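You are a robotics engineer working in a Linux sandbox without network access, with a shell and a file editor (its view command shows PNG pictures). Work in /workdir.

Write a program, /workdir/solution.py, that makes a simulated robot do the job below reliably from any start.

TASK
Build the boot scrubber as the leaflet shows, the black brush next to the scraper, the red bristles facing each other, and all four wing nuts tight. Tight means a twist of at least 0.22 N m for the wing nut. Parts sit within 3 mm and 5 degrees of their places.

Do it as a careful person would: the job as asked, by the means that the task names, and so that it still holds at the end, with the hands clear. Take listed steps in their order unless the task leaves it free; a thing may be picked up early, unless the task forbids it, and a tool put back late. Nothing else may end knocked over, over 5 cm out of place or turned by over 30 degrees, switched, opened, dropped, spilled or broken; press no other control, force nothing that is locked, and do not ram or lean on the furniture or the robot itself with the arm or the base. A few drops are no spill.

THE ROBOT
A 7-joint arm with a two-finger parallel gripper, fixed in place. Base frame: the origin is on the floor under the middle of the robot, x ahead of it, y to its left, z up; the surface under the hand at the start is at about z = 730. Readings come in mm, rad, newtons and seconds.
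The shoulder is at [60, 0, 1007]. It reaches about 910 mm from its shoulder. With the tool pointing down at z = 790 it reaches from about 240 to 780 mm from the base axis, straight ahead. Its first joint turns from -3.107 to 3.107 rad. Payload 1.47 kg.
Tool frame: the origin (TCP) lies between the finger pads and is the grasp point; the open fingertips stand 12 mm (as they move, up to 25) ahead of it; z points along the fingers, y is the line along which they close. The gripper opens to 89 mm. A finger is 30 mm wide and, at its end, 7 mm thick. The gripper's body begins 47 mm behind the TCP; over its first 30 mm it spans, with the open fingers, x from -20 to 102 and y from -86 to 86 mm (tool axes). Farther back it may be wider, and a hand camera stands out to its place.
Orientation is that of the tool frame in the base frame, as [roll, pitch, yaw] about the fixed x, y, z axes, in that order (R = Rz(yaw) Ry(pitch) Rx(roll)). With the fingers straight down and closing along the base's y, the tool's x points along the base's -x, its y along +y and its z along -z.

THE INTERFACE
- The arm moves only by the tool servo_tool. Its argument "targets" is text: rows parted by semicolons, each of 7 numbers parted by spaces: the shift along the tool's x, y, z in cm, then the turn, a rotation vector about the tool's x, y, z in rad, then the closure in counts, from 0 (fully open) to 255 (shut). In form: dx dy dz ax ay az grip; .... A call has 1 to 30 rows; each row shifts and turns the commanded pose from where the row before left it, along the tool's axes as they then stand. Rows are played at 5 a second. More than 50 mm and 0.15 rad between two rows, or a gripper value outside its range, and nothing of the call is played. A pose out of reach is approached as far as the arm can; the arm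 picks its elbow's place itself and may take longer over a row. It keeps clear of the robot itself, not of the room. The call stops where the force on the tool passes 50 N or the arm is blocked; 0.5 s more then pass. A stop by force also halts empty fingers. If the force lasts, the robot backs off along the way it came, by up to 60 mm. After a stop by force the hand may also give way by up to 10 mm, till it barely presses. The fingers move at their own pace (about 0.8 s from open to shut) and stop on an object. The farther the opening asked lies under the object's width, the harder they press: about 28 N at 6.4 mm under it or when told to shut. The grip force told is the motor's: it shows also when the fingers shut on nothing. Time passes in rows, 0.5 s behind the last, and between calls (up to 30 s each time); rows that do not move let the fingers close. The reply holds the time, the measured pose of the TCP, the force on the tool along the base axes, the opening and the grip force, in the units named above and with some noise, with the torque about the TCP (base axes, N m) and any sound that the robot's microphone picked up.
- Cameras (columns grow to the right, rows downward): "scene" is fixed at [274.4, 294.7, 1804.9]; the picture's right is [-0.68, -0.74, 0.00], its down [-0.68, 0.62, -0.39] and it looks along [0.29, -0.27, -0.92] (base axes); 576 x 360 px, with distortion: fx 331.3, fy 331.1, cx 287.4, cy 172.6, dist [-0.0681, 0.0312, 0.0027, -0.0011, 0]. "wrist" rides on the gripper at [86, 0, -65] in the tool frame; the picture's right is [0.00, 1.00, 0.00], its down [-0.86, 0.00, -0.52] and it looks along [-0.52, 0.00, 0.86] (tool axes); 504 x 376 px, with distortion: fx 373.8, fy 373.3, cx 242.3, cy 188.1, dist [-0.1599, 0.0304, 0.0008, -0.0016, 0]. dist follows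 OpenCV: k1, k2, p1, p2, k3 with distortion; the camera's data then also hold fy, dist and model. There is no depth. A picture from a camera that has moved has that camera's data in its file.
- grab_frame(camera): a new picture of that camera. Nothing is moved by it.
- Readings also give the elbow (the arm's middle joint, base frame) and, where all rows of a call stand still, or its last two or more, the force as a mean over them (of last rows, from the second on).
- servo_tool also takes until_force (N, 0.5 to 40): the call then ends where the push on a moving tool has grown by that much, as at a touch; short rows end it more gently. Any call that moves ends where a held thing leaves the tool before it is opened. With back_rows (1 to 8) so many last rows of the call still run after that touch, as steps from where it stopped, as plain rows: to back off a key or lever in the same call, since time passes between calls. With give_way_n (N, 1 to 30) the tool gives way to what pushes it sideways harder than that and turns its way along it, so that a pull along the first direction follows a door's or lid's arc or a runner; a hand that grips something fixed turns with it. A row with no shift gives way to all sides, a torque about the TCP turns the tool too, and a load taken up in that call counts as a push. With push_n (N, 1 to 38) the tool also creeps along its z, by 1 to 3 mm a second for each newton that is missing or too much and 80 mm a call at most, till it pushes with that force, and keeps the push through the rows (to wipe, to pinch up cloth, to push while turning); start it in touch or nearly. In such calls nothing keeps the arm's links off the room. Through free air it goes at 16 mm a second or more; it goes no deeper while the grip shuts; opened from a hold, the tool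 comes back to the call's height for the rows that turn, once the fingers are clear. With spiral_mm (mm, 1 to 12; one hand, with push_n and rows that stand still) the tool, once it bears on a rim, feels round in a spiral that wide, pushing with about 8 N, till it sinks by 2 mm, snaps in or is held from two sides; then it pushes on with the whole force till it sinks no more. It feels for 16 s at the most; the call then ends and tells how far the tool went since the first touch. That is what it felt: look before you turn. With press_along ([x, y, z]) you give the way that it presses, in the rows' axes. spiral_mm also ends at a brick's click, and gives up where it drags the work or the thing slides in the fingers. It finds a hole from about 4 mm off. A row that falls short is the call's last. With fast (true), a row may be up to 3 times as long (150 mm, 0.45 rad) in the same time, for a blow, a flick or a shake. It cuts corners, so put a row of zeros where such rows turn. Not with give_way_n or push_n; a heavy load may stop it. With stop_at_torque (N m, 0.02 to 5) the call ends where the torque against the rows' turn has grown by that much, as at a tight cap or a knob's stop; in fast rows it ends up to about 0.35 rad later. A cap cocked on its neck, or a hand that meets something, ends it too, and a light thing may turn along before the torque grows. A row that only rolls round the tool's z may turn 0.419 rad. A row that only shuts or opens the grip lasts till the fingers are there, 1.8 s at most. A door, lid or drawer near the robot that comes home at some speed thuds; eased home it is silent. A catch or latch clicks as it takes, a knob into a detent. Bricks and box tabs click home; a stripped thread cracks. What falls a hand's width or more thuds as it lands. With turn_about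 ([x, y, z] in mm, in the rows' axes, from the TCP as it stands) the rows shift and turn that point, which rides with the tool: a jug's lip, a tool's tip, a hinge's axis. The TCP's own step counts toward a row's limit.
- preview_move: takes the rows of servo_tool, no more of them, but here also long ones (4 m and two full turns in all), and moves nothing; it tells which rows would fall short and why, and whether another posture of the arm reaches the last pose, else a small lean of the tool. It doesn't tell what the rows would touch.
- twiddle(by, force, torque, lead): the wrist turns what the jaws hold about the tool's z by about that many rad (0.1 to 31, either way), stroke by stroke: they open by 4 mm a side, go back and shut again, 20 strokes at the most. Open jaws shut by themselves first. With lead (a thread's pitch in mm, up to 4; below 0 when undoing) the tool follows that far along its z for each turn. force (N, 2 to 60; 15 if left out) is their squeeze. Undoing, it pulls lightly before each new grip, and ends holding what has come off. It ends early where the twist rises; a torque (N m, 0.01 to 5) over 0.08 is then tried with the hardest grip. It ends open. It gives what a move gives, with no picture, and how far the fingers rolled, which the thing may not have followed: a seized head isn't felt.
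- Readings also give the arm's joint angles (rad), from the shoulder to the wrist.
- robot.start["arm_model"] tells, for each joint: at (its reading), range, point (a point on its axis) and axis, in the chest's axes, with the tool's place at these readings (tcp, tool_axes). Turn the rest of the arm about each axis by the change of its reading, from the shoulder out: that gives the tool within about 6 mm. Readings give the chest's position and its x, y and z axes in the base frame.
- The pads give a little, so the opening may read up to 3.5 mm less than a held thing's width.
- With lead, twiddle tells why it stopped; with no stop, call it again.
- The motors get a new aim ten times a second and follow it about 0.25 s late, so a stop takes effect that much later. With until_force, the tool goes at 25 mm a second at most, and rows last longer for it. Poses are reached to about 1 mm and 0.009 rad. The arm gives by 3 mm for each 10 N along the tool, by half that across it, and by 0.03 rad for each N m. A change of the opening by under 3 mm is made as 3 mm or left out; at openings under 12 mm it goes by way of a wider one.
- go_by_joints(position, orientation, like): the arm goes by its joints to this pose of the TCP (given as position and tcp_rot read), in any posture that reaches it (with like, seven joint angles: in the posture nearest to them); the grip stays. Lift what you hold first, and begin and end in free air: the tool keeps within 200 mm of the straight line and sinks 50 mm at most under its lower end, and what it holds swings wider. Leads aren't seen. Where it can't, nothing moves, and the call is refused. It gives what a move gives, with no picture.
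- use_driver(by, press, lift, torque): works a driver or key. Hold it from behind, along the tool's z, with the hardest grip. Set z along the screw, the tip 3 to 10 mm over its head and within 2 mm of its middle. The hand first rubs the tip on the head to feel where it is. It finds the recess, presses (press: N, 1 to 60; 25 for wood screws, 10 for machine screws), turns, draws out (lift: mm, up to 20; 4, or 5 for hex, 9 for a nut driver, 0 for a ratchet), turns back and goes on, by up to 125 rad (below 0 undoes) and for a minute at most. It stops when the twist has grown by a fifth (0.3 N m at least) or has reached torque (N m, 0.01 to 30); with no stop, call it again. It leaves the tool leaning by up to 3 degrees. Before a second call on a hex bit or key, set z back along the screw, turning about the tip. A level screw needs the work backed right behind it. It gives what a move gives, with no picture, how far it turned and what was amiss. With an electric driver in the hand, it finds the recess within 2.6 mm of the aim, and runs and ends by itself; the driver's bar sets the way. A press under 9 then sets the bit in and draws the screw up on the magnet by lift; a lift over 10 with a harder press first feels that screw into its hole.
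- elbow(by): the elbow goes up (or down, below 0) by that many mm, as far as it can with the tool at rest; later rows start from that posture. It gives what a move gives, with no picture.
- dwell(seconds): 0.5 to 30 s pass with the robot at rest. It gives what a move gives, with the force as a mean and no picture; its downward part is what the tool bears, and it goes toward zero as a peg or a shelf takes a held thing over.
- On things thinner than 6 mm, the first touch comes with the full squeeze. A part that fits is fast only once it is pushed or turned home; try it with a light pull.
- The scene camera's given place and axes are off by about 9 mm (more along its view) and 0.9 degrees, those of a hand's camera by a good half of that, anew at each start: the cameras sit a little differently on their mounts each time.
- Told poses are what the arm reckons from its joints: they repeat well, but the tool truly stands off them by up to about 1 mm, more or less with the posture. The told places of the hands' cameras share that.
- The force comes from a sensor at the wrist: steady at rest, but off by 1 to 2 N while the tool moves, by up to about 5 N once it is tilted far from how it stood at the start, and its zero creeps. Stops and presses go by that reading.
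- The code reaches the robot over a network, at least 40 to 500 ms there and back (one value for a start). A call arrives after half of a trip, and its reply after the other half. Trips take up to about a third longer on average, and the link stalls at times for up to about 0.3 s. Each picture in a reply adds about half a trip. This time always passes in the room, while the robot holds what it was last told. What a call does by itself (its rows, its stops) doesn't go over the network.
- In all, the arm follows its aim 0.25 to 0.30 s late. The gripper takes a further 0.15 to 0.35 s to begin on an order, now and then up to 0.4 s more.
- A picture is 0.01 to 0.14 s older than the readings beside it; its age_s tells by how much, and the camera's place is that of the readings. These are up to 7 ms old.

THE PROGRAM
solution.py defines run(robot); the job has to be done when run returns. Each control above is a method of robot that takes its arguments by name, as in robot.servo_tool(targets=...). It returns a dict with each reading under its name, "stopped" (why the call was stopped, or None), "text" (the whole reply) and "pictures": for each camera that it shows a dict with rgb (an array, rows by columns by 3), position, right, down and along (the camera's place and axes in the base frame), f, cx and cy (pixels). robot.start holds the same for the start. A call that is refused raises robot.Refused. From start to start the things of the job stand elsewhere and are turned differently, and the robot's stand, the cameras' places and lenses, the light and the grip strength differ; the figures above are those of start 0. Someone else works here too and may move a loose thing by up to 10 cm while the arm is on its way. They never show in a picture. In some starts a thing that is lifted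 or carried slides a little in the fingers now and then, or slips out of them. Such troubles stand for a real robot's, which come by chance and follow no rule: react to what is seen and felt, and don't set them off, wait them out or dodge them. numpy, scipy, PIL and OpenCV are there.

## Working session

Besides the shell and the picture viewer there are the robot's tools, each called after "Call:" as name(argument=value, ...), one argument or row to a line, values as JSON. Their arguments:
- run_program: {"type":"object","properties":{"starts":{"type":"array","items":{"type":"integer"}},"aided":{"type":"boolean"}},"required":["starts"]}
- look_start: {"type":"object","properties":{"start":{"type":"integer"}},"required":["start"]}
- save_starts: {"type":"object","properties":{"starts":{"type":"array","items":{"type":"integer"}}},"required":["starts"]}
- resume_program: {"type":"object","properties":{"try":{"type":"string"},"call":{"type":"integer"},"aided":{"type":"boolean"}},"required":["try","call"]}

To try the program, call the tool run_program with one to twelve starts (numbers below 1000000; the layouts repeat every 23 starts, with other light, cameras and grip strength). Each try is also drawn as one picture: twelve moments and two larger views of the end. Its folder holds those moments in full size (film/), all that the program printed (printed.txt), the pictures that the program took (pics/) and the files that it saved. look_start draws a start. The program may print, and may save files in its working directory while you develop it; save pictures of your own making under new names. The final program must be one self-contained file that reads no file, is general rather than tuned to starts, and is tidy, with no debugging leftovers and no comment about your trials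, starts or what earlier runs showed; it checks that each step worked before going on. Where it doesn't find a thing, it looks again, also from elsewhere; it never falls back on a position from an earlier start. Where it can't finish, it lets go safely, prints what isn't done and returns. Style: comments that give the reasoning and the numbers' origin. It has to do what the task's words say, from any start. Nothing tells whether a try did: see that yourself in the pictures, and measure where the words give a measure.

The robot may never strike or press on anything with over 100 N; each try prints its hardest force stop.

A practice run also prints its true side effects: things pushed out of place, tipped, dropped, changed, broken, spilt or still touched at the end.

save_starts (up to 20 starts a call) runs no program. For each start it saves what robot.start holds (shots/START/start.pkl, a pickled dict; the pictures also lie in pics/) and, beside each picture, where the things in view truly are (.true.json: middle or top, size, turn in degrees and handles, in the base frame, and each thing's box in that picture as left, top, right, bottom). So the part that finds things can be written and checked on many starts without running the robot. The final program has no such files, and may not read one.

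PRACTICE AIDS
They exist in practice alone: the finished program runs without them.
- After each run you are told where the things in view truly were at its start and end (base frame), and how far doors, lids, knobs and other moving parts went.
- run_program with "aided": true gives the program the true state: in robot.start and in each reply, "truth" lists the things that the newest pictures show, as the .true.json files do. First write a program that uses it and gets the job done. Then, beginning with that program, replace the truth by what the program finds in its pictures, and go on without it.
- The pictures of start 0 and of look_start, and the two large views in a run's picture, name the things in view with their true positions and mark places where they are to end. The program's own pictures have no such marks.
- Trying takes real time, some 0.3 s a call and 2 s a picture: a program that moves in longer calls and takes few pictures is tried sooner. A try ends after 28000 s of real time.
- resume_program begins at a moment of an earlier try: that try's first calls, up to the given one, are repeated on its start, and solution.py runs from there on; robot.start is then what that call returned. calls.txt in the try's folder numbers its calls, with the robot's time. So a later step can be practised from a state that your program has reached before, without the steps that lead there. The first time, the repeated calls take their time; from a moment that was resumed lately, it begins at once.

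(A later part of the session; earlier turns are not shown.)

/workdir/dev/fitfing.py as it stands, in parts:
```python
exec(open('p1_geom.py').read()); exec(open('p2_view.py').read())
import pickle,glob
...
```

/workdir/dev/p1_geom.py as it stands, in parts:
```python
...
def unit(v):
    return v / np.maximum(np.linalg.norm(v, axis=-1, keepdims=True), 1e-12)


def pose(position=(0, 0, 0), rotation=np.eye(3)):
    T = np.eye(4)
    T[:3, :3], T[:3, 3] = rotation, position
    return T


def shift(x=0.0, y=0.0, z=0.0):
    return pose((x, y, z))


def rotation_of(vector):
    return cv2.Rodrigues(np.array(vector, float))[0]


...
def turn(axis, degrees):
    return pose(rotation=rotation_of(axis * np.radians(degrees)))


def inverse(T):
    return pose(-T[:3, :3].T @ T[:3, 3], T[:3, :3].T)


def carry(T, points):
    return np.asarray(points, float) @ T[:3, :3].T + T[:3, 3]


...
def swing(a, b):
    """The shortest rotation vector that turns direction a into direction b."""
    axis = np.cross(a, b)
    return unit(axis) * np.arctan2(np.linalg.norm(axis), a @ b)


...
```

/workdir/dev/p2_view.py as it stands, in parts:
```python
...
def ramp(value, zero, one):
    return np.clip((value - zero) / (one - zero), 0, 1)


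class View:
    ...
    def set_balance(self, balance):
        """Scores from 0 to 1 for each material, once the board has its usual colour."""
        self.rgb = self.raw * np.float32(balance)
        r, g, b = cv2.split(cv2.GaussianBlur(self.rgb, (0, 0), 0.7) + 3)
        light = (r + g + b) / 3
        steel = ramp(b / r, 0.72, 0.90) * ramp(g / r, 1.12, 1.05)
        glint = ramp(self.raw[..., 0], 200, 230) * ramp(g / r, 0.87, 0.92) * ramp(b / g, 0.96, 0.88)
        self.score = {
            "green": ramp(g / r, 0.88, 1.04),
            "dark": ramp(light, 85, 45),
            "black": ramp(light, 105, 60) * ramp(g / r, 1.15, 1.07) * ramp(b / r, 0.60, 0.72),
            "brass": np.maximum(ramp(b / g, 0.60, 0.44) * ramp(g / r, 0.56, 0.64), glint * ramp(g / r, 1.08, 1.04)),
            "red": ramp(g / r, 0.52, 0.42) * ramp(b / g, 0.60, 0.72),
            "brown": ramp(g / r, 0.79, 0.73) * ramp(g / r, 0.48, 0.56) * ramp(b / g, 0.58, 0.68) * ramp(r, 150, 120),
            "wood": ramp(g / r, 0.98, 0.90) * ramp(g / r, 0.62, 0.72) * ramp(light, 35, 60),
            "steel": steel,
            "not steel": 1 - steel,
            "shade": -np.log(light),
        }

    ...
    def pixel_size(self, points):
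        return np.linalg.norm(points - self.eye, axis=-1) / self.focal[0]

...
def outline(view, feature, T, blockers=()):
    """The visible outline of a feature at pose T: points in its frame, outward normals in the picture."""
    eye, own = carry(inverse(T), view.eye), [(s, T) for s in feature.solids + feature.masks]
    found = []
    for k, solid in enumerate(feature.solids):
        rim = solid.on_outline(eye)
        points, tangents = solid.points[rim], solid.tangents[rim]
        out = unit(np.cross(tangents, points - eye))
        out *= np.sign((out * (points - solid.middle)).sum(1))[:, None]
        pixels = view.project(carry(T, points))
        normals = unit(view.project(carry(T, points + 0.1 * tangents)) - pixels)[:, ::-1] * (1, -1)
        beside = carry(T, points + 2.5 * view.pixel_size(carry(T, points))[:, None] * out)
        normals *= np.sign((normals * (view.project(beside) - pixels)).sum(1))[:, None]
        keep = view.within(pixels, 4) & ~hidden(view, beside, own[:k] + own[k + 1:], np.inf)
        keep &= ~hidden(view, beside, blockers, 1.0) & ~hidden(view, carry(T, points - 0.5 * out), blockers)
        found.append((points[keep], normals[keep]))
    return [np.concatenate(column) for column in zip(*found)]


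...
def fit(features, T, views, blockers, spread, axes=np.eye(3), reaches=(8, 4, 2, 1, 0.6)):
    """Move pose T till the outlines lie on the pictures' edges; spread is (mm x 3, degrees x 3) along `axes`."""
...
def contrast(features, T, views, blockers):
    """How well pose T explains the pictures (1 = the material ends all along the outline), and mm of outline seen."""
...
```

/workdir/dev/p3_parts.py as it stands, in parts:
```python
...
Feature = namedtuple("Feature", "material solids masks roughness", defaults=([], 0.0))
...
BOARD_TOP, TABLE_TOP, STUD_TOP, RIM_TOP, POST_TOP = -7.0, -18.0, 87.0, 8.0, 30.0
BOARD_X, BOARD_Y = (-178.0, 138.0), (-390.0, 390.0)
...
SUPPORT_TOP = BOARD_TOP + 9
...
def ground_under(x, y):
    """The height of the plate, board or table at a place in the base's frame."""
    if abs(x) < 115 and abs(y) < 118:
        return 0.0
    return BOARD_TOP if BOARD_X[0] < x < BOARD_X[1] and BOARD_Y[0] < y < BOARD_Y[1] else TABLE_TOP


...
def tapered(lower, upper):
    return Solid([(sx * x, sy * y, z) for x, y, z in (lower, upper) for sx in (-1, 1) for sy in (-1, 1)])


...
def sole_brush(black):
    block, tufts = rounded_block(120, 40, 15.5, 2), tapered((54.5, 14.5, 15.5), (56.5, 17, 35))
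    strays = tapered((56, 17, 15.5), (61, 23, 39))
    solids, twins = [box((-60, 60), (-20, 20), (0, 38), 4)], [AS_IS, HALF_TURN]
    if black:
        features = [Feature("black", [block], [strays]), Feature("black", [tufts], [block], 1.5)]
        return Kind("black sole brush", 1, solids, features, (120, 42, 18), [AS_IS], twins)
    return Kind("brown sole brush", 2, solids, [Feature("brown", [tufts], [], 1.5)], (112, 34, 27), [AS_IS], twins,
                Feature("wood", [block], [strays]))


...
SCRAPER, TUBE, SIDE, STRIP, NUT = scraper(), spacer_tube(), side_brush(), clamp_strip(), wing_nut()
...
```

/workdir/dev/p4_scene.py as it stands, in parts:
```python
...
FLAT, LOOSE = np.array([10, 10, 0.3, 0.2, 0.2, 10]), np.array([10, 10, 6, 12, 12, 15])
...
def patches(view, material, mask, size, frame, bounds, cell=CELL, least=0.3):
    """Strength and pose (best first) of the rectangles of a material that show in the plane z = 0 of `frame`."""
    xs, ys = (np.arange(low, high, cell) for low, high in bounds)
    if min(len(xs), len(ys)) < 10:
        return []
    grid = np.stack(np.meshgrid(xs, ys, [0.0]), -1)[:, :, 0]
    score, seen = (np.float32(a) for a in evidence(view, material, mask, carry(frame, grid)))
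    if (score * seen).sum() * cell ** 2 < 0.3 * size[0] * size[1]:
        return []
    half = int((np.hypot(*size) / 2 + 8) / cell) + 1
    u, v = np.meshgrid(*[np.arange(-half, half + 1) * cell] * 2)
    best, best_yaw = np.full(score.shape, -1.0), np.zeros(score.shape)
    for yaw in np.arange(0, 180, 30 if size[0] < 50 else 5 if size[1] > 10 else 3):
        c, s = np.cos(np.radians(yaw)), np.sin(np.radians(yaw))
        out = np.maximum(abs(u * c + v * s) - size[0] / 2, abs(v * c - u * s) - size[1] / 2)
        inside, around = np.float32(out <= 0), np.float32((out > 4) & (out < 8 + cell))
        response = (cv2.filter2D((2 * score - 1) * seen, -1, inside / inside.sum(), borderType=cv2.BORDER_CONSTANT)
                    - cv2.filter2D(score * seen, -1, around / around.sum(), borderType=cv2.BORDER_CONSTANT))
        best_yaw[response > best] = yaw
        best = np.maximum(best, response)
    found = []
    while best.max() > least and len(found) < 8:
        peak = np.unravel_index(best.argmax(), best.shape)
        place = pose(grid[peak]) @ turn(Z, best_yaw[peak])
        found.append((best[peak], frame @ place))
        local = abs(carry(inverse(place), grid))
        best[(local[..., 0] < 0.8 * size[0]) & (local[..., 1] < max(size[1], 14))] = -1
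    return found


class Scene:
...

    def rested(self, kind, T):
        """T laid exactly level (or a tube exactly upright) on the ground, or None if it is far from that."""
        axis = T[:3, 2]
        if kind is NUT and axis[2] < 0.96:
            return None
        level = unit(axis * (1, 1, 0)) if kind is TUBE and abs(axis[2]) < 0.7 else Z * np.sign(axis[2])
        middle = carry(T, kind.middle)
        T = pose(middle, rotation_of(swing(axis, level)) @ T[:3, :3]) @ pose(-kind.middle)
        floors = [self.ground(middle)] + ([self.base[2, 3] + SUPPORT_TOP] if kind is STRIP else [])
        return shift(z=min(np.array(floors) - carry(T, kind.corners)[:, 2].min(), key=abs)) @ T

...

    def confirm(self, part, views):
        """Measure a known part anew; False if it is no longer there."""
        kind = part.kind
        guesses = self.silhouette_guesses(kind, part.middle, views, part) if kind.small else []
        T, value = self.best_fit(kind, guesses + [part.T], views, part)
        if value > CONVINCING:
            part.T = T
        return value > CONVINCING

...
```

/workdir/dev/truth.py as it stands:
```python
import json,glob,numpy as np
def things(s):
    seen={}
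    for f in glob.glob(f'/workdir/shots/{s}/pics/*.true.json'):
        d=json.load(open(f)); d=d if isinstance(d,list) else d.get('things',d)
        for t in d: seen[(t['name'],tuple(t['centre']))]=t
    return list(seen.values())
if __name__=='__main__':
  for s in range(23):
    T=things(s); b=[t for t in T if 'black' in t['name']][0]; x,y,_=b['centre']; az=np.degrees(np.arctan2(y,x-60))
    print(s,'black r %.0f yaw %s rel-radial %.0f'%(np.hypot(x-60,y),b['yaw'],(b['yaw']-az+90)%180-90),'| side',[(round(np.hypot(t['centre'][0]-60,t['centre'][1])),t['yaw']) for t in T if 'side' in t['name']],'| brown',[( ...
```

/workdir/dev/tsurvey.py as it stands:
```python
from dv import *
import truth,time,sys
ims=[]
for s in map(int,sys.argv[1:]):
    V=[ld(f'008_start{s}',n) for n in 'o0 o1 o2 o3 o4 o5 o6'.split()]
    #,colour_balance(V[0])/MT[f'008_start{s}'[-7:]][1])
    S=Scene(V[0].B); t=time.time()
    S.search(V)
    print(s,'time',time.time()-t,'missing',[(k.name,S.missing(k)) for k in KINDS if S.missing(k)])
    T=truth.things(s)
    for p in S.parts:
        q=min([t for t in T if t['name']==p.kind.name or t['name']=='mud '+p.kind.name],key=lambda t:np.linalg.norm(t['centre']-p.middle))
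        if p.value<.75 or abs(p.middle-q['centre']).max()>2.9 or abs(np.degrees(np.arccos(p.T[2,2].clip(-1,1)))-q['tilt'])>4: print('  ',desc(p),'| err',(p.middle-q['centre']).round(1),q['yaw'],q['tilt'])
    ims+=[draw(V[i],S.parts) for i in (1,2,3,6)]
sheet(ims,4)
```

View /workdir/pics/t.png

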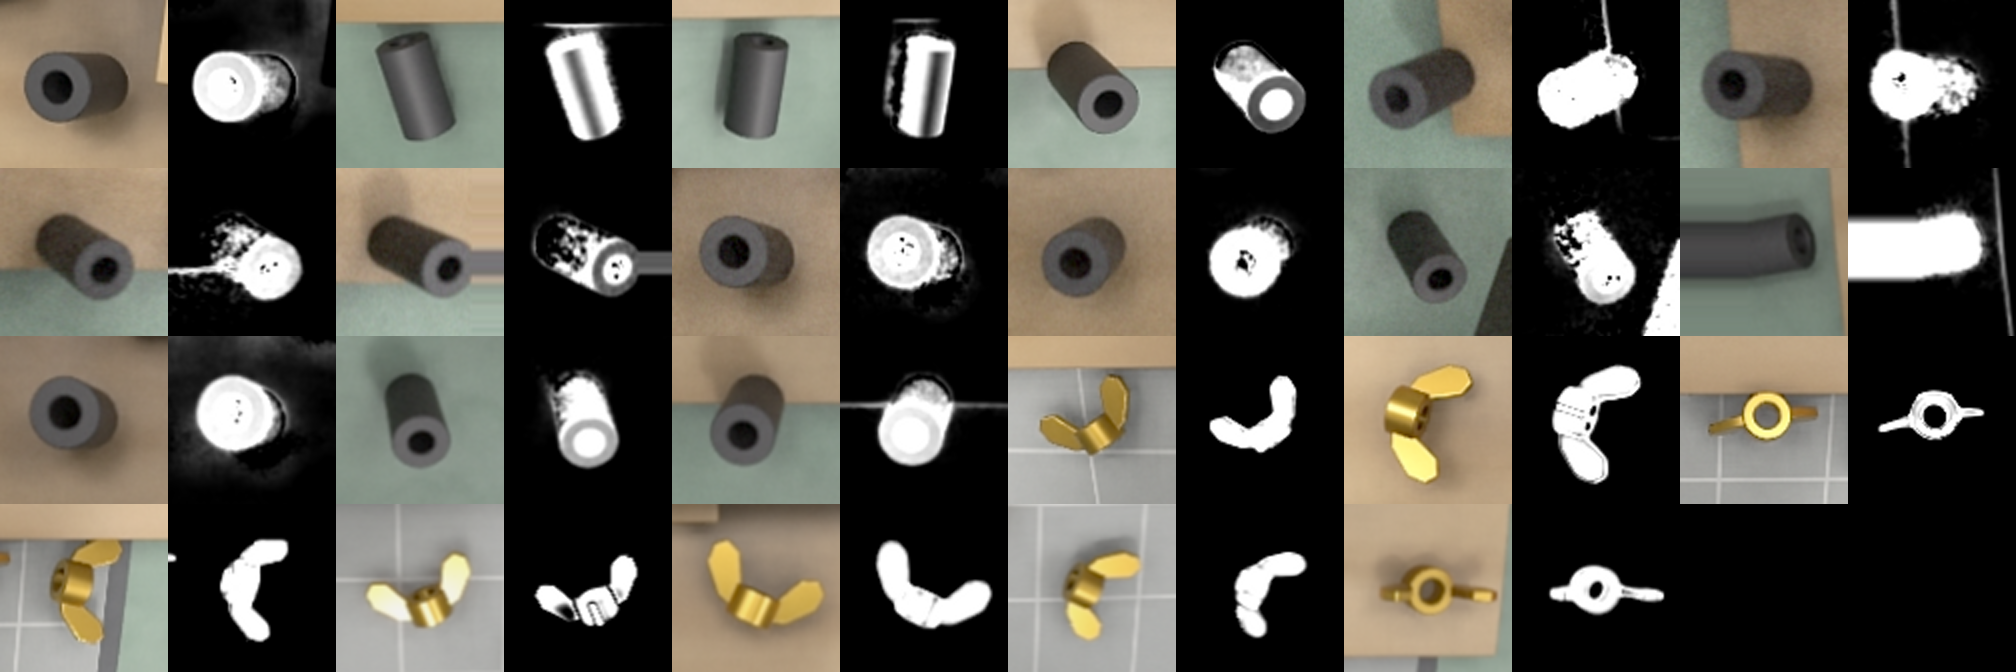

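```bash
cd /workdir/dev && python3 - <<'E'
s=open('p2_view.py').read()
s=s.replace('''            "black": ramp(light, 105, 60) * ramp(g / r, 1.15, 1.07) * ramp(b / r, 0.60, 0.72),''','''            "black": np.maximum(ramp(light, 110, 75) * ramp(g / r, 1.13, 1.06) * ramp(b / r, 0.74, 0.86),
                                ramp(light, 62, 44) * ramp(g / r, 1.32, 1.22) * ramp(g / r, 0.70, 0.77)),''')
s=s.replace('''        beside = carry(T, points + 2.5 * view.pixel_size(carry(T, points))[:, None] * out)
''','''        out *= 2.5 * view.pixel_size(carry(T, points))[:, None]
        beside = carry(T, points + out)
''').replace("carry(T, points - 0.5 * out)","carry(T, points - out)")
open('p2_view.py','w').write(s)
s=open('p3_parts.py').read()
s=s.replace("tapered((54.5, 14.5, 15.5), (56.5, 17, 35))","box((-53.5, 53.5), (-13.5, 13.5), (15.5, 29))").replace("(112, 34, 27)","(109, 30, 24)")
s=s.replace('Feature("black", [tufts], [block], 1.5)]','Feature("black", [tapered((54, 14, 15.5), (55, 15, 31))], [block], 2.0)]')
open('p3_parts.py','w').write(s)
s=open('p4_scene.py').read()
s=s.replace('''        return []
    half =''','''        return []
    if material == "brass":
        score = cv2.morphologyEx(score, cv2.MORPH_CLOSE, np.ones((5, 5)))    # fills a nut's bore
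    half =''')
a=s.index('    def rested('); b=s.index('    def confirm')
s=s[:a]+'''    def resting_poses(self, kind, T):
        """The ways in which a part seen near pose T can truly rest: level, or leaning on the board's edge."""
        axis = T[:3, 2]
        if kind is NUT and axis[2] < 0.96:
            return []
        level = unit(axis * (1, 1, 0)) if kind is TUBE and abs(axis[2]) < 0.7 else Z * np.sign(axis[2])
        T = inverse(self.base) @ pose(carry(T, kind.middle), rotation_of(swing(axis, level)) @ T[:3, :3]) @ pose(-kind.middle)
        corners, middle = carry(T, kind.corners), carry(T, kind.middle)
        T = shift(z=-corners[:, 2].min()) @ T
        floors = {ground_under(*(middle + 6 * way)[:2]) for way in (X, -X, Y, -Y)}
        poses = [shift(z=floor) @ T for floor in floors | ({SUPPORT_TOP} if kind is STRIP else set())]
        for out, edge in ((X, BOARD_X[1]), (-X, -BOARD_X[0]), (Y, BOARD_Y[1]), (-Y, -BOARD_Y[0])):
            overhang = corners @ out - edge
            if not kind.small and overhang.min() < 0 < middle @ out - edge + 6:
                lean = np.degrees(np.arctan2(BOARD_TOP - TABLE_TOP, overhang.max()))
                hinge = pose(middle * (1, 1, 0) + BOARD_TOP * Z) @ turn(np.cross(Z, out), lean) @ pose(-middle * (1, 1, 0)) @ T
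                poses.append(shift(z=TABLE_TOP - carry(hinge, kind.corners)[:, 2].min()) @ hinge)
        return [self.base @ T for T in poses]

    def best_fit(self, kind, guesses, views, but=None):
        """The pose that explains the views best, and its contrast. A true resting pose counts as the likelier."""
        blockers = self.blockers(kind, guesses[0], views, but)

        def rated(T, spread, reaches):
            T = fit(kind.features, T, views, blockers, spread, reaches=reaches)
            value, length = contrast(kind.features, T, views, blockers)
            return value * min(1, length / (3.5 * kind.radius)), T

        def best(ratings):
            return sorted(ratings, key=lambda rating: -rating[0])

        if kind.small:
            rough = best(rated(T, LOOSE if kind is NUT else FLAT, (4, 2)) for T in guesses)
            free = best(rated(T, LOOSE, (2, 1, 0.6)) for _, T in rough[:3 if kind is NUT else 1])[0]
            resting = [rated(T, FLAT, (3, 1.5, 0.6)) for T in self.resting_poses(kind, free[1])]
        else:
            rough = best(rated(T, FLAT, (10, 5, 2)) for T in guesses)
            resting = [rated(T, FLAT, (6, 3, 1.5, 0.6)) for T in self.resting_poses(kind, rough[0][1])]
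            free = rated(best(rough + resting)[0][1], LOOSE, (10, 6, 4, 2, 1))
        bonus = 0.04 if kind.small else 0.12
        value, T = best(resting)[0] if resting and best(resting)[0][0] + bonus > free[0] else free
        return T, value

'''+s[b:]
open('p4_scene.py','w').write(s)
E
python3 tsurvey.py 5 7 15 1 3 8
```

```text
5 time 7.611013650894165 missing []
   black sole brush [ 789.2 -335.   760.3] yaw 62 tilt 0 xz -0 v 0.92 | err [0.2 3.  0.3] -118.0 0
   wing nut [ 520.9 -132.9  750.4] yaw -179 tilt 86 xz -3 v 0.86 | err [-1.1  1.1  1.4] -180.0 90
7 time 7.839623689651489 missing []
   wing nut [ 476.3 -139.8  734.1] yaw 79 tilt 88 xz 3 v 0.93 | err [-0.7  3.2 -3.9] -100.0 90
   wing nut [ 423.3 -120.3  735. ] yaw 158 tilt 88 xz 1 v 0.88 | err [-0.7  2.7 -3. ] 158.0 90
15 time 8.123534440994263 missing [('black sole brush', 1)]
   side brush [718.7 300.7 758.4] yaw -22 tilt 0 xz 0 v 0.63 | err [-0.3  0.7  0.4] 68.0 0
   wing nut [ 480.9 -403.6  738.8] yaw -3 tilt 85 xz 21 v 0.75 | err [-1.1  0.4 -0.2] -5.0 88
1 time 8.235627174377441 missing []
   wing nut [ 476.4 -110.5  739.5] yaw 114 tilt 38 xz 21 v 0.82 | err [-0.6  0.5  1.5] -40.0 90
   wing nut [ 451.9 -340.7  739. ] yaw 81 tilt 80 xz 3 v 0.82 | err [-2.1  0.3  1. ] 82.0 90
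3 time 9.325604677200317 missing []
   side brush [696.7 234.5 758.1] yaw 180 tilt 0 xz -0 v 0.96 | err [-1.3 -3.5  0.1] -90.0 0
   spacer tube [428.1 -54.1 739.9] yaw 141 tilt 90 xz -0 v 0.89 | err [-6.9 -9.1 -8.1] -12.0 0
   spacer tube [464.4 234.6 739.9] yaw 83 tilt 90 xz 1 v 0.58 | err [-0.6 -1.4  0.9] -97.0 90
   wing nut [ 452.6 -370.9  735.7] yaw 110 tilt 86 xz 5 v 0.85 | err [-3.4 -0.9 -2.3] 111.0 90
   wing nut [ 423.  -423.8  737.7] yaw 152 tilt 98 xz -0 v 0.75 | err [-2.  -1.8 -0.3] -27.0 90
8 time 10.212083101272583 missing []
   black sole brush [ 830.8 -182.8  755.1] yaw 87 tilt 15 xz -1 v 0.86 | err [-0.2  1.2  0.1] -93.0 24
```

```bash
cd /workdir; ls; ls dev; wc -l dev/p*_*.py; cat dev/p1_geom.py
```

```text
dev
pics
runs
shots
solution.py
start0
cam0.py
dv.py
fitfing.py
fitnut.py
kin.py
lib0.py
mont.py
mounts.pkl
p1_geom.py
p2_view.py
p3_parts.py
p4_scene.py
sfm.py
sh.py
truth.py
tsurvey.py
  128 dev/p1_geom.py
  203 dev/p2_view.py
  171 dev/p3_parts.py
  220 dev/p4_scene.py
  722 total
import itertools
from collections import namedtuple

import cv2
import numpy as np
from scipy.optimize import least_squares  #DEV
from scipy.spatial import ConvexHull
from scipy.spatial.transform import Rotation

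# ----------------------------------------------------------------------------------------
# Poses (4 x 4, millimetres) and convex solids
# ----------------------------------------------------------------------------------------
X, Y, Z = np.eye(3)


def unit(v):
    return v / np.maximum(np.linalg.norm(v, axis=-1, keepdims=True), 1e-12)


def pose(position=(0, 0, 0), rotation=np.eye(3)):
    T = np.eye(4)
    T[:3, :3], T[:3, 3] = rotation, position
    return T


def shift(x=0.0, y=0.0, z=0.0):
    return pose((x, y, z))


def rotation_of(vector):
    return cv2.Rodrigues(np.array(vector, float))[0]


def vector_of(rotation):
    return Rotation.from_matrix(rotation).as_rotvec()


def turn(axis, degrees):
    return pose(rotation=rotation_of(axis * np.radians(degrees)))


def inverse(T):
    return pose(-T[:3, :3].T @ T[:3, 3], T[:3, :3].T)


def carry(T, points):
    return np.asarray(points, float) @ T[:3, :3].T + T[:3, 3]


def nudged(T, step):
    """T moved by step = (shift, rotation vector), both in its own axes."""
    return T @ pose(step[:3], rotation_of(step[3:]))


def step_between(A, B):
    D = inverse(A) @ B
    return np.r_[D[:3, 3], vector_of(D[:3, :3])]


def swing(a, b):
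    """The shortest rotation vector that turns direction a into direction b."""
    axis = np.cross(a, b)
    return unit(axis) * np.arctan2(np.linalg.norm(axis), a @ b)


def degrees_between(a, b):
    return np.degrees(np.arccos(np.clip(unit(a) @ unit(b), -1, 1)))


def heading(T):
    return np.degrees(np.arctan2(T[1, 0], T[0, 0]))


class Solid:
    """A convex body, with points strung along its edges for outlines and clearances."""

    def __init__(self, corners, spacing=2.0):
        hull = ConvexHull(np.array(corners, float))
        self.corners, self.middle = hull.points, hull.points.mean(0)
        self.radius = np.linalg.norm(self.corners - self.middle, axis=1).max()
        self.planes = np.unique(hull.equations.round(6), axis=0)
        samples = []
        for face, (triangle, neighbours) in enumerate(zip(hull.simplices, hull.neighbors)):
            for k, other in enumerate(neighbours):
                if other > face and hull.equations[face, :3] @ hull.equations[other, :3] < 0.9999:
                    a, b = np.delete(triangle, k)
                    count = max(1, round(np.linalg.norm(hull.points[a] - hull.points[b]) / spacing))
                    samples += [(a, b, face, other, (i + 0.5) / count) for i in range(count)]
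        samples = np.array(samples)
        a, b, left, right = samples[:, :4].astype(int).T
        self.ends = a, b, samples[:, 4:]  #DEV
        self.points = hull.points[a] + samples[:, 4:] * (hull.points[b] - hull.points[a])
        self.tangents = unit(hull.points[b] - hull.points[a])
        self.faces = hull.equations[left], hull.equations[right]

    def on_outline(self, eye):
        left, right = (face[:, :3] @ eye + face[:, 3] > 0 for face in self.faces)
        return left != right

    def entry(self, eye, points):
        """Where the rays from the eye enter the body (1 = at the point; inf = they miss)."""
        slope = (points - eye) @ self.planes[:, :3].T
        t = -(self.planes[:, :3] @ eye + self.planes[:, 3]) / np.where(abs(slope) < 1e-9, 1e-9, slope)
        near, far = np.where(slope < 0, t, 0).max(1), np.where(slope >= 0, t, np.inf).min(1)
        return np.where(near < far, near, np.inf)

    def gap(self, points):
        """A lower bound of each point's distance from the body; negative inside."""
        return (points @ self.planes[:, :3].T + self.planes[:, 3]).max(1)


def box(xs, ys, zs, spacing=2.0):
    return Solid(list(itertools.product(xs, ys, zs)), spacing)


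def ring(radius, z, x=0.0, y=0.0, sides=24):
    angles = np.arange(sides) * 2 * np.pi / sides
    return [(x + radius * np.cos(a), y + radius * np.sin(a), z) for a in angles]


def cylinder(radius, zs, x=0.0, y=0.0, sides=24, spacing=2.0):
    return Solid([p for z in zs for p in ring(radius, z, x, y, sides)], spacing)


def plate(outline_xz, thickness, spacing=2.0):
    return Solid([(x, s * thickness / 2, z) for x, z in outline_xz for s in (-1, 1)], spacing)
```

```bash
cd /workdir; cat dev/p2_view.py
```

```text
# ----------------------------------------------------------------------------------------
# Pictures of the hand camera, and fitting outlines to them
# ----------------------------------------------------------------------------------------
# The camera's stated place on the gripper; its true place is measured in every run.
STATED_MOUNT = pose((86, 0, -65), unit(np.array([[0, 1, 0], [-0.8568, 0, -0.5157], [-0.5157, 0, 0.8568]])).T)


def ramp(value, zero, one):
    return np.clip((value - zero) / (one - zero), 0, 1)


class View:
    def __init__(self, picture, opening, mount, balance):
        u, _, vt = np.linalg.svd(np.array([picture["right"], picture["down"], picture["along"]]).T)
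        self.tool = pose(picture["position"], u @ vt) @ inverse(STATED_MOUNT)
        self.opening, self.mount = opening, mount
        self.raw = picture["rgb"].astype(np.float32)
        self.size = np.array(self.raw.shape[1::-1])
        self.focal = np.array([picture["f"], picture.get("fy", picture["f"])])
        self.centre = np.array([picture["cx"], picture["cy"]])
        self.lens = np.array(picture.get("dist", np.zeros(5)), float)
        self.set_balance(balance)

    def set_balance(self, balance):
        """Scores from 0 to 1 for each material, once the board has its usual colour."""
        self.rgb = self.raw * np.float32(balance)
        r, g, b = cv2.split(cv2.GaussianBlur(self.rgb, (0, 0), 0.7) + 3)
        light = (r + g + b) / 3
        steel = ramp(b / r, 0.72, 0.90) * ramp(g / r, 1.12, 1.05)
        glint = ramp(self.raw[..., 0], 200, 230) * ramp(g / r, 0.87, 0.92) * ramp(b / g, 0.96, 0.88)
        self.score = {
            "green": ramp(g / r, 0.88, 1.04),
            "dark": ramp(light, 85, 45),
            "black": np.maximum(ramp(light, 110, 75) * ramp(g / r, 1.13, 1.06) * ramp(b / r, 0.74, 0.86),
                                ramp(light, 62, 44) * ramp(g / r, 1.32, 1.22) * ramp(g / r, 0.70, 0.77)),
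            "brass": np.maximum(ramp(b / g, 0.60, 0.44) * ramp(g / r, 0.56, 0.64), glint * ramp(g / r, 1.08, 1.04)),
            "red": ramp(g / r, 0.52, 0.42) * ramp(b / g, 0.60, 0.72),
            "brown": ramp(g / r, 0.79, 0.73) * ramp(g / r, 0.48, 0.56) * ramp(b / g, 0.58, 0.68) * ramp(r, 150, 120),
            "wood": ramp(g / r, 0.98, 0.90) * ramp(g / r, 0.62, 0.72) * ramp(light, 35, 60),
            "steel": steel,
            "not steel": 1 - steel,
            "shade": -np.log(light),
        }

    @property
    def camera(self):
        return self.tool @ self.mount

    @property
    def eye(self):
        return self.camera[:3, 3]

    def project(self, points):
        q = carry(inverse(self.camera), points)
        n = q[..., :2] / np.maximum(q[..., 2:], 1.0)
        x, y = n[..., 0], n[..., 1]
        r2 = np.minimum(x * x + y * y, 2.0)
        k1, k2, p1, p2, k3 = self.lens
        bent = n * (1 + r2 * (k1 + r2 * (k2 + r2 * k3)))[..., None]
        bent += np.stack([2 * p1 * x * y + p2 * (r2 + 2 * x * x), p1 * (r2 + 2 * y * y) + 2 * p2 * x * y], -1)
        return bent * self.focal + self.centre

    def rays(self, pixels):
        n = (np.array(pixels, float).reshape(-1, 1, 2) - self.centre) / self.focal
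        n = cv2.undistortPointsIter(n, np.eye(3), self.lens, None, None, (cv2.TERM_CRITERIA_COUNT, 20, 0))
        return np.c_[n[:, 0], np.ones(len(n))] @ self.camera[:3, :3].T

    def at_height(self, pixels, z):
        rays = self.rays(pixels)
        return self.eye + rays * (z - self.eye[2]) / rays[:, 2:]

    def pixel_size(self, points):
        return np.linalg.norm(points - self.eye, axis=-1) / self.focal[0]

    def within(self, pixels, margin=2):
        return ((pixels >= margin) & (pixels <= self.size - 1 - margin)).all(-1)

    @staticmethod
    def sample(image, pixels):
        pixels = np.float32(pixels)
        return cv2.remap(image, pixels[..., 0], pixels[..., 1], cv2.INTER_LINEAR, borderMode=cv2.BORDER_REPLICATE)


def in_the_way(view, middle, radius, bodies):
    """Those (solid, pose) bodies that may hide some of the ball round `middle`."""
    sight, distance = unit(middle - view.eye), np.linalg.norm(middle - view.eye)
    near = []
    for solid, T in bodies:
        to_body = carry(T, solid.middle) - view.eye
        along = np.clip(to_body @ sight, 0, distance)
        if np.linalg.norm(to_body - along * sight) < solid.radius + radius * min(1, (along + solid.radius) / distance):
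            near.append((solid, T))
    return near


def hidden(view, points, bodies, before=0.999):
    """Which points have one of the (solid, pose) bodies in their line of sight."""
    result = np.zeros(len(points), bool)
    for solid, T in bodies:
        back = inverse(T)
        result |= solid.entry(carry(back, view.eye), carry(back, points)) < before
    return result


def outline(view, feature, T, blockers=()):
    """The visible outline of a feature at pose T: points in its frame, outward normals in the picture."""
    eye, own = carry(inverse(T), view.eye), [(s, T) for s in feature.solids + feature.masks]
    found = []
    for k, solid in enumerate(feature.solids):
        rim = solid.on_outline(eye)
        points, tangents = solid.points[rim], solid.tangents[rim]
        out = unit(np.cross(tangents, points - eye))
        out *= np.sign((out * (points - solid.middle)).sum(1))[:, None]
        pixels = view.project(carry(T, points))
        normals = unit(view.project(carry(T, points + 0.1 * tangents)) - pixels)[:, ::-1] * (1, -1)
        out *= 2.5 * view.pixel_size(carry(T, points))[:, None]
        beside = carry(T, points + out)
        normals *= np.sign((normals * (view.project(beside) - pixels)).sum(1))[:, None]
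        keep = view.within(pixels, 4) & ~hidden(view, beside, own[:k] + own[k + 1:], np.inf)
        keep &= ~hidden(view, beside, blockers, 1.0) & ~hidden(view, carry(T, points - out), blockers)
        found.append((points[keep], normals[keep]))
    return [np.concatenate(column) for column in zip(*found)]


def find_edges(view, material, pixels, normals, reach):
    """Along each normal, the pixel where the material ends, and by how much its score drops."""
    steps = np.arange(-reach - 2, reach + 2.25, 0.5)
    profile = view.sample(view.score[material], pixels[:, None] + steps[:, None] * normals[:, None])
    drop = (profile[:, :-8] + profile[:, 2:-6] - profile[:, 6:-2] - profile[:, 8:]) / 2
    steps = steps[4:-4]
    best = (drop * (1 - 0.5 * (steps / reach) ** 2)).argmax(1)
    offset = steps[best]
    # The scores saturate, so the edge is refined to where the two sides' colours mix by half.
    near = np.arange(-2.5, 2.75, 0.5)
    for _ in range(2):
        colours = view.sample(view.rgb, pixels[:, None] + (offset[:, None] + near)[..., None] * normals[:, None])
        inner, outer = colours[:, :2].mean(1, keepdims=True), colours[:, -2:].mean(1, keepdims=True)
        share = ((colours - outer) * (inner - outer)).sum(2) / (((inner - outer) ** 2).sum(2) + 1e-3)
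        offset = offset + np.clip((np.clip(share, 0, 1).mean(1) - 0.5) * 5.5, -1, 1)
    edges = pixels + offset[:, None] * normals
    return edges, drop[np.arange(len(best)), best] * view.within(edges, 3)


class Edges:
    """The edges in a picture that lie within `reach` mm of a feature's outline."""

    def __init__(self, view, feature, T, blockers, reach):
        self.view = view
        self.points, self.normals = outline(view, feature, T, blockers)
        self.pixels, self.noise = np.zeros((0, 2)), 1.0
        if len(self.points):
            size = np.median(view.pixel_size(carry(T, self.points)))
            reach = np.clip(max(reach, 2 * feature.roughness) / size, 2, 40)
            pixels, drop = find_edges(view, feature.material, view.project(carry(T, self.points)), self.normals, reach)
            clear = drop > 0.35
            self.points, self.normals, self.pixels = self.points[clear], self.normals[clear], pixels[clear]
            self.noise = reach / 4

    def misfit(self, T):
        return ((self.view.project(carry(T, self.points)) - self.pixels) * self.normals).sum(1) / self.noise


def robust_steps(misfit, x, spread, rounds=3):
    """Gauss-Newton with Cauchy weights, and a prior of the given spread round x = 0."""
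    for _ in range(rounds):
        r = misfit(x)
        J = np.stack([(misfit(x + d) - r) * 1e3 for d in np.diag(spread * 1e-3)], 1)
        weight = 0.25 / (1 + r * r)    # neighbouring edge points err together, so each counts a quarter
        x = x - spread * np.linalg.solve(J.T @ (J * weight[:, None]) + np.eye(len(x)), J.T @ (weight * r) + x / spread)
    return x


def fit(features, T, views, blockers, spread, axes=np.eye(3), reaches=(8, 4, 2, 1, 0.6)):
    """Move pose T till the outlines lie on the pictures' edges; spread is (mm x 3, degrees x 3) along `axes`."""
    frame = pose(carry(T, features[0].solids[0].middle), axes)
    inside, spread = inverse(frame) @ T, np.r_[spread[:3], np.radians(spread[3:])]
    step = np.zeros(6)
    for reach in reaches:
        edges = [Edges(view, feature, nudged(frame, step) @ inside, near, reach)
                 for view, near in zip(views, blockers) for feature in features]

        def misfit(x):
            moved = nudged(frame, x) @ inside
            return np.concatenate([e.misfit(moved) for e in edges])

        step = robust_steps(misfit, step, spread)
    return nudged(frame, step) @ inside


def contrast(features, T, views, blockers):
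    """How well pose T explains the pictures (1 = the material ends all along the outline), and mm of outline seen."""
    drops = []
    for view, near in zip(views, blockers):
        for feature in features:
            points, normals = outline(view, feature, T, near)
            if len(points):
                points = carry(T, points)
                across = normals * (1.5 + (0.4 + 1.5 * feature.roughness) / view.pixel_size(points))[:, None]
                inner, outer = view.sample(view.score[feature.material], view.project(points) + np.stack([-across, across]))
                drops += list(np.clip(inner - outer, 0, 1))
    return float(np.mean(drops)) if drops else 0.0, 2.0 * len(drops)
```

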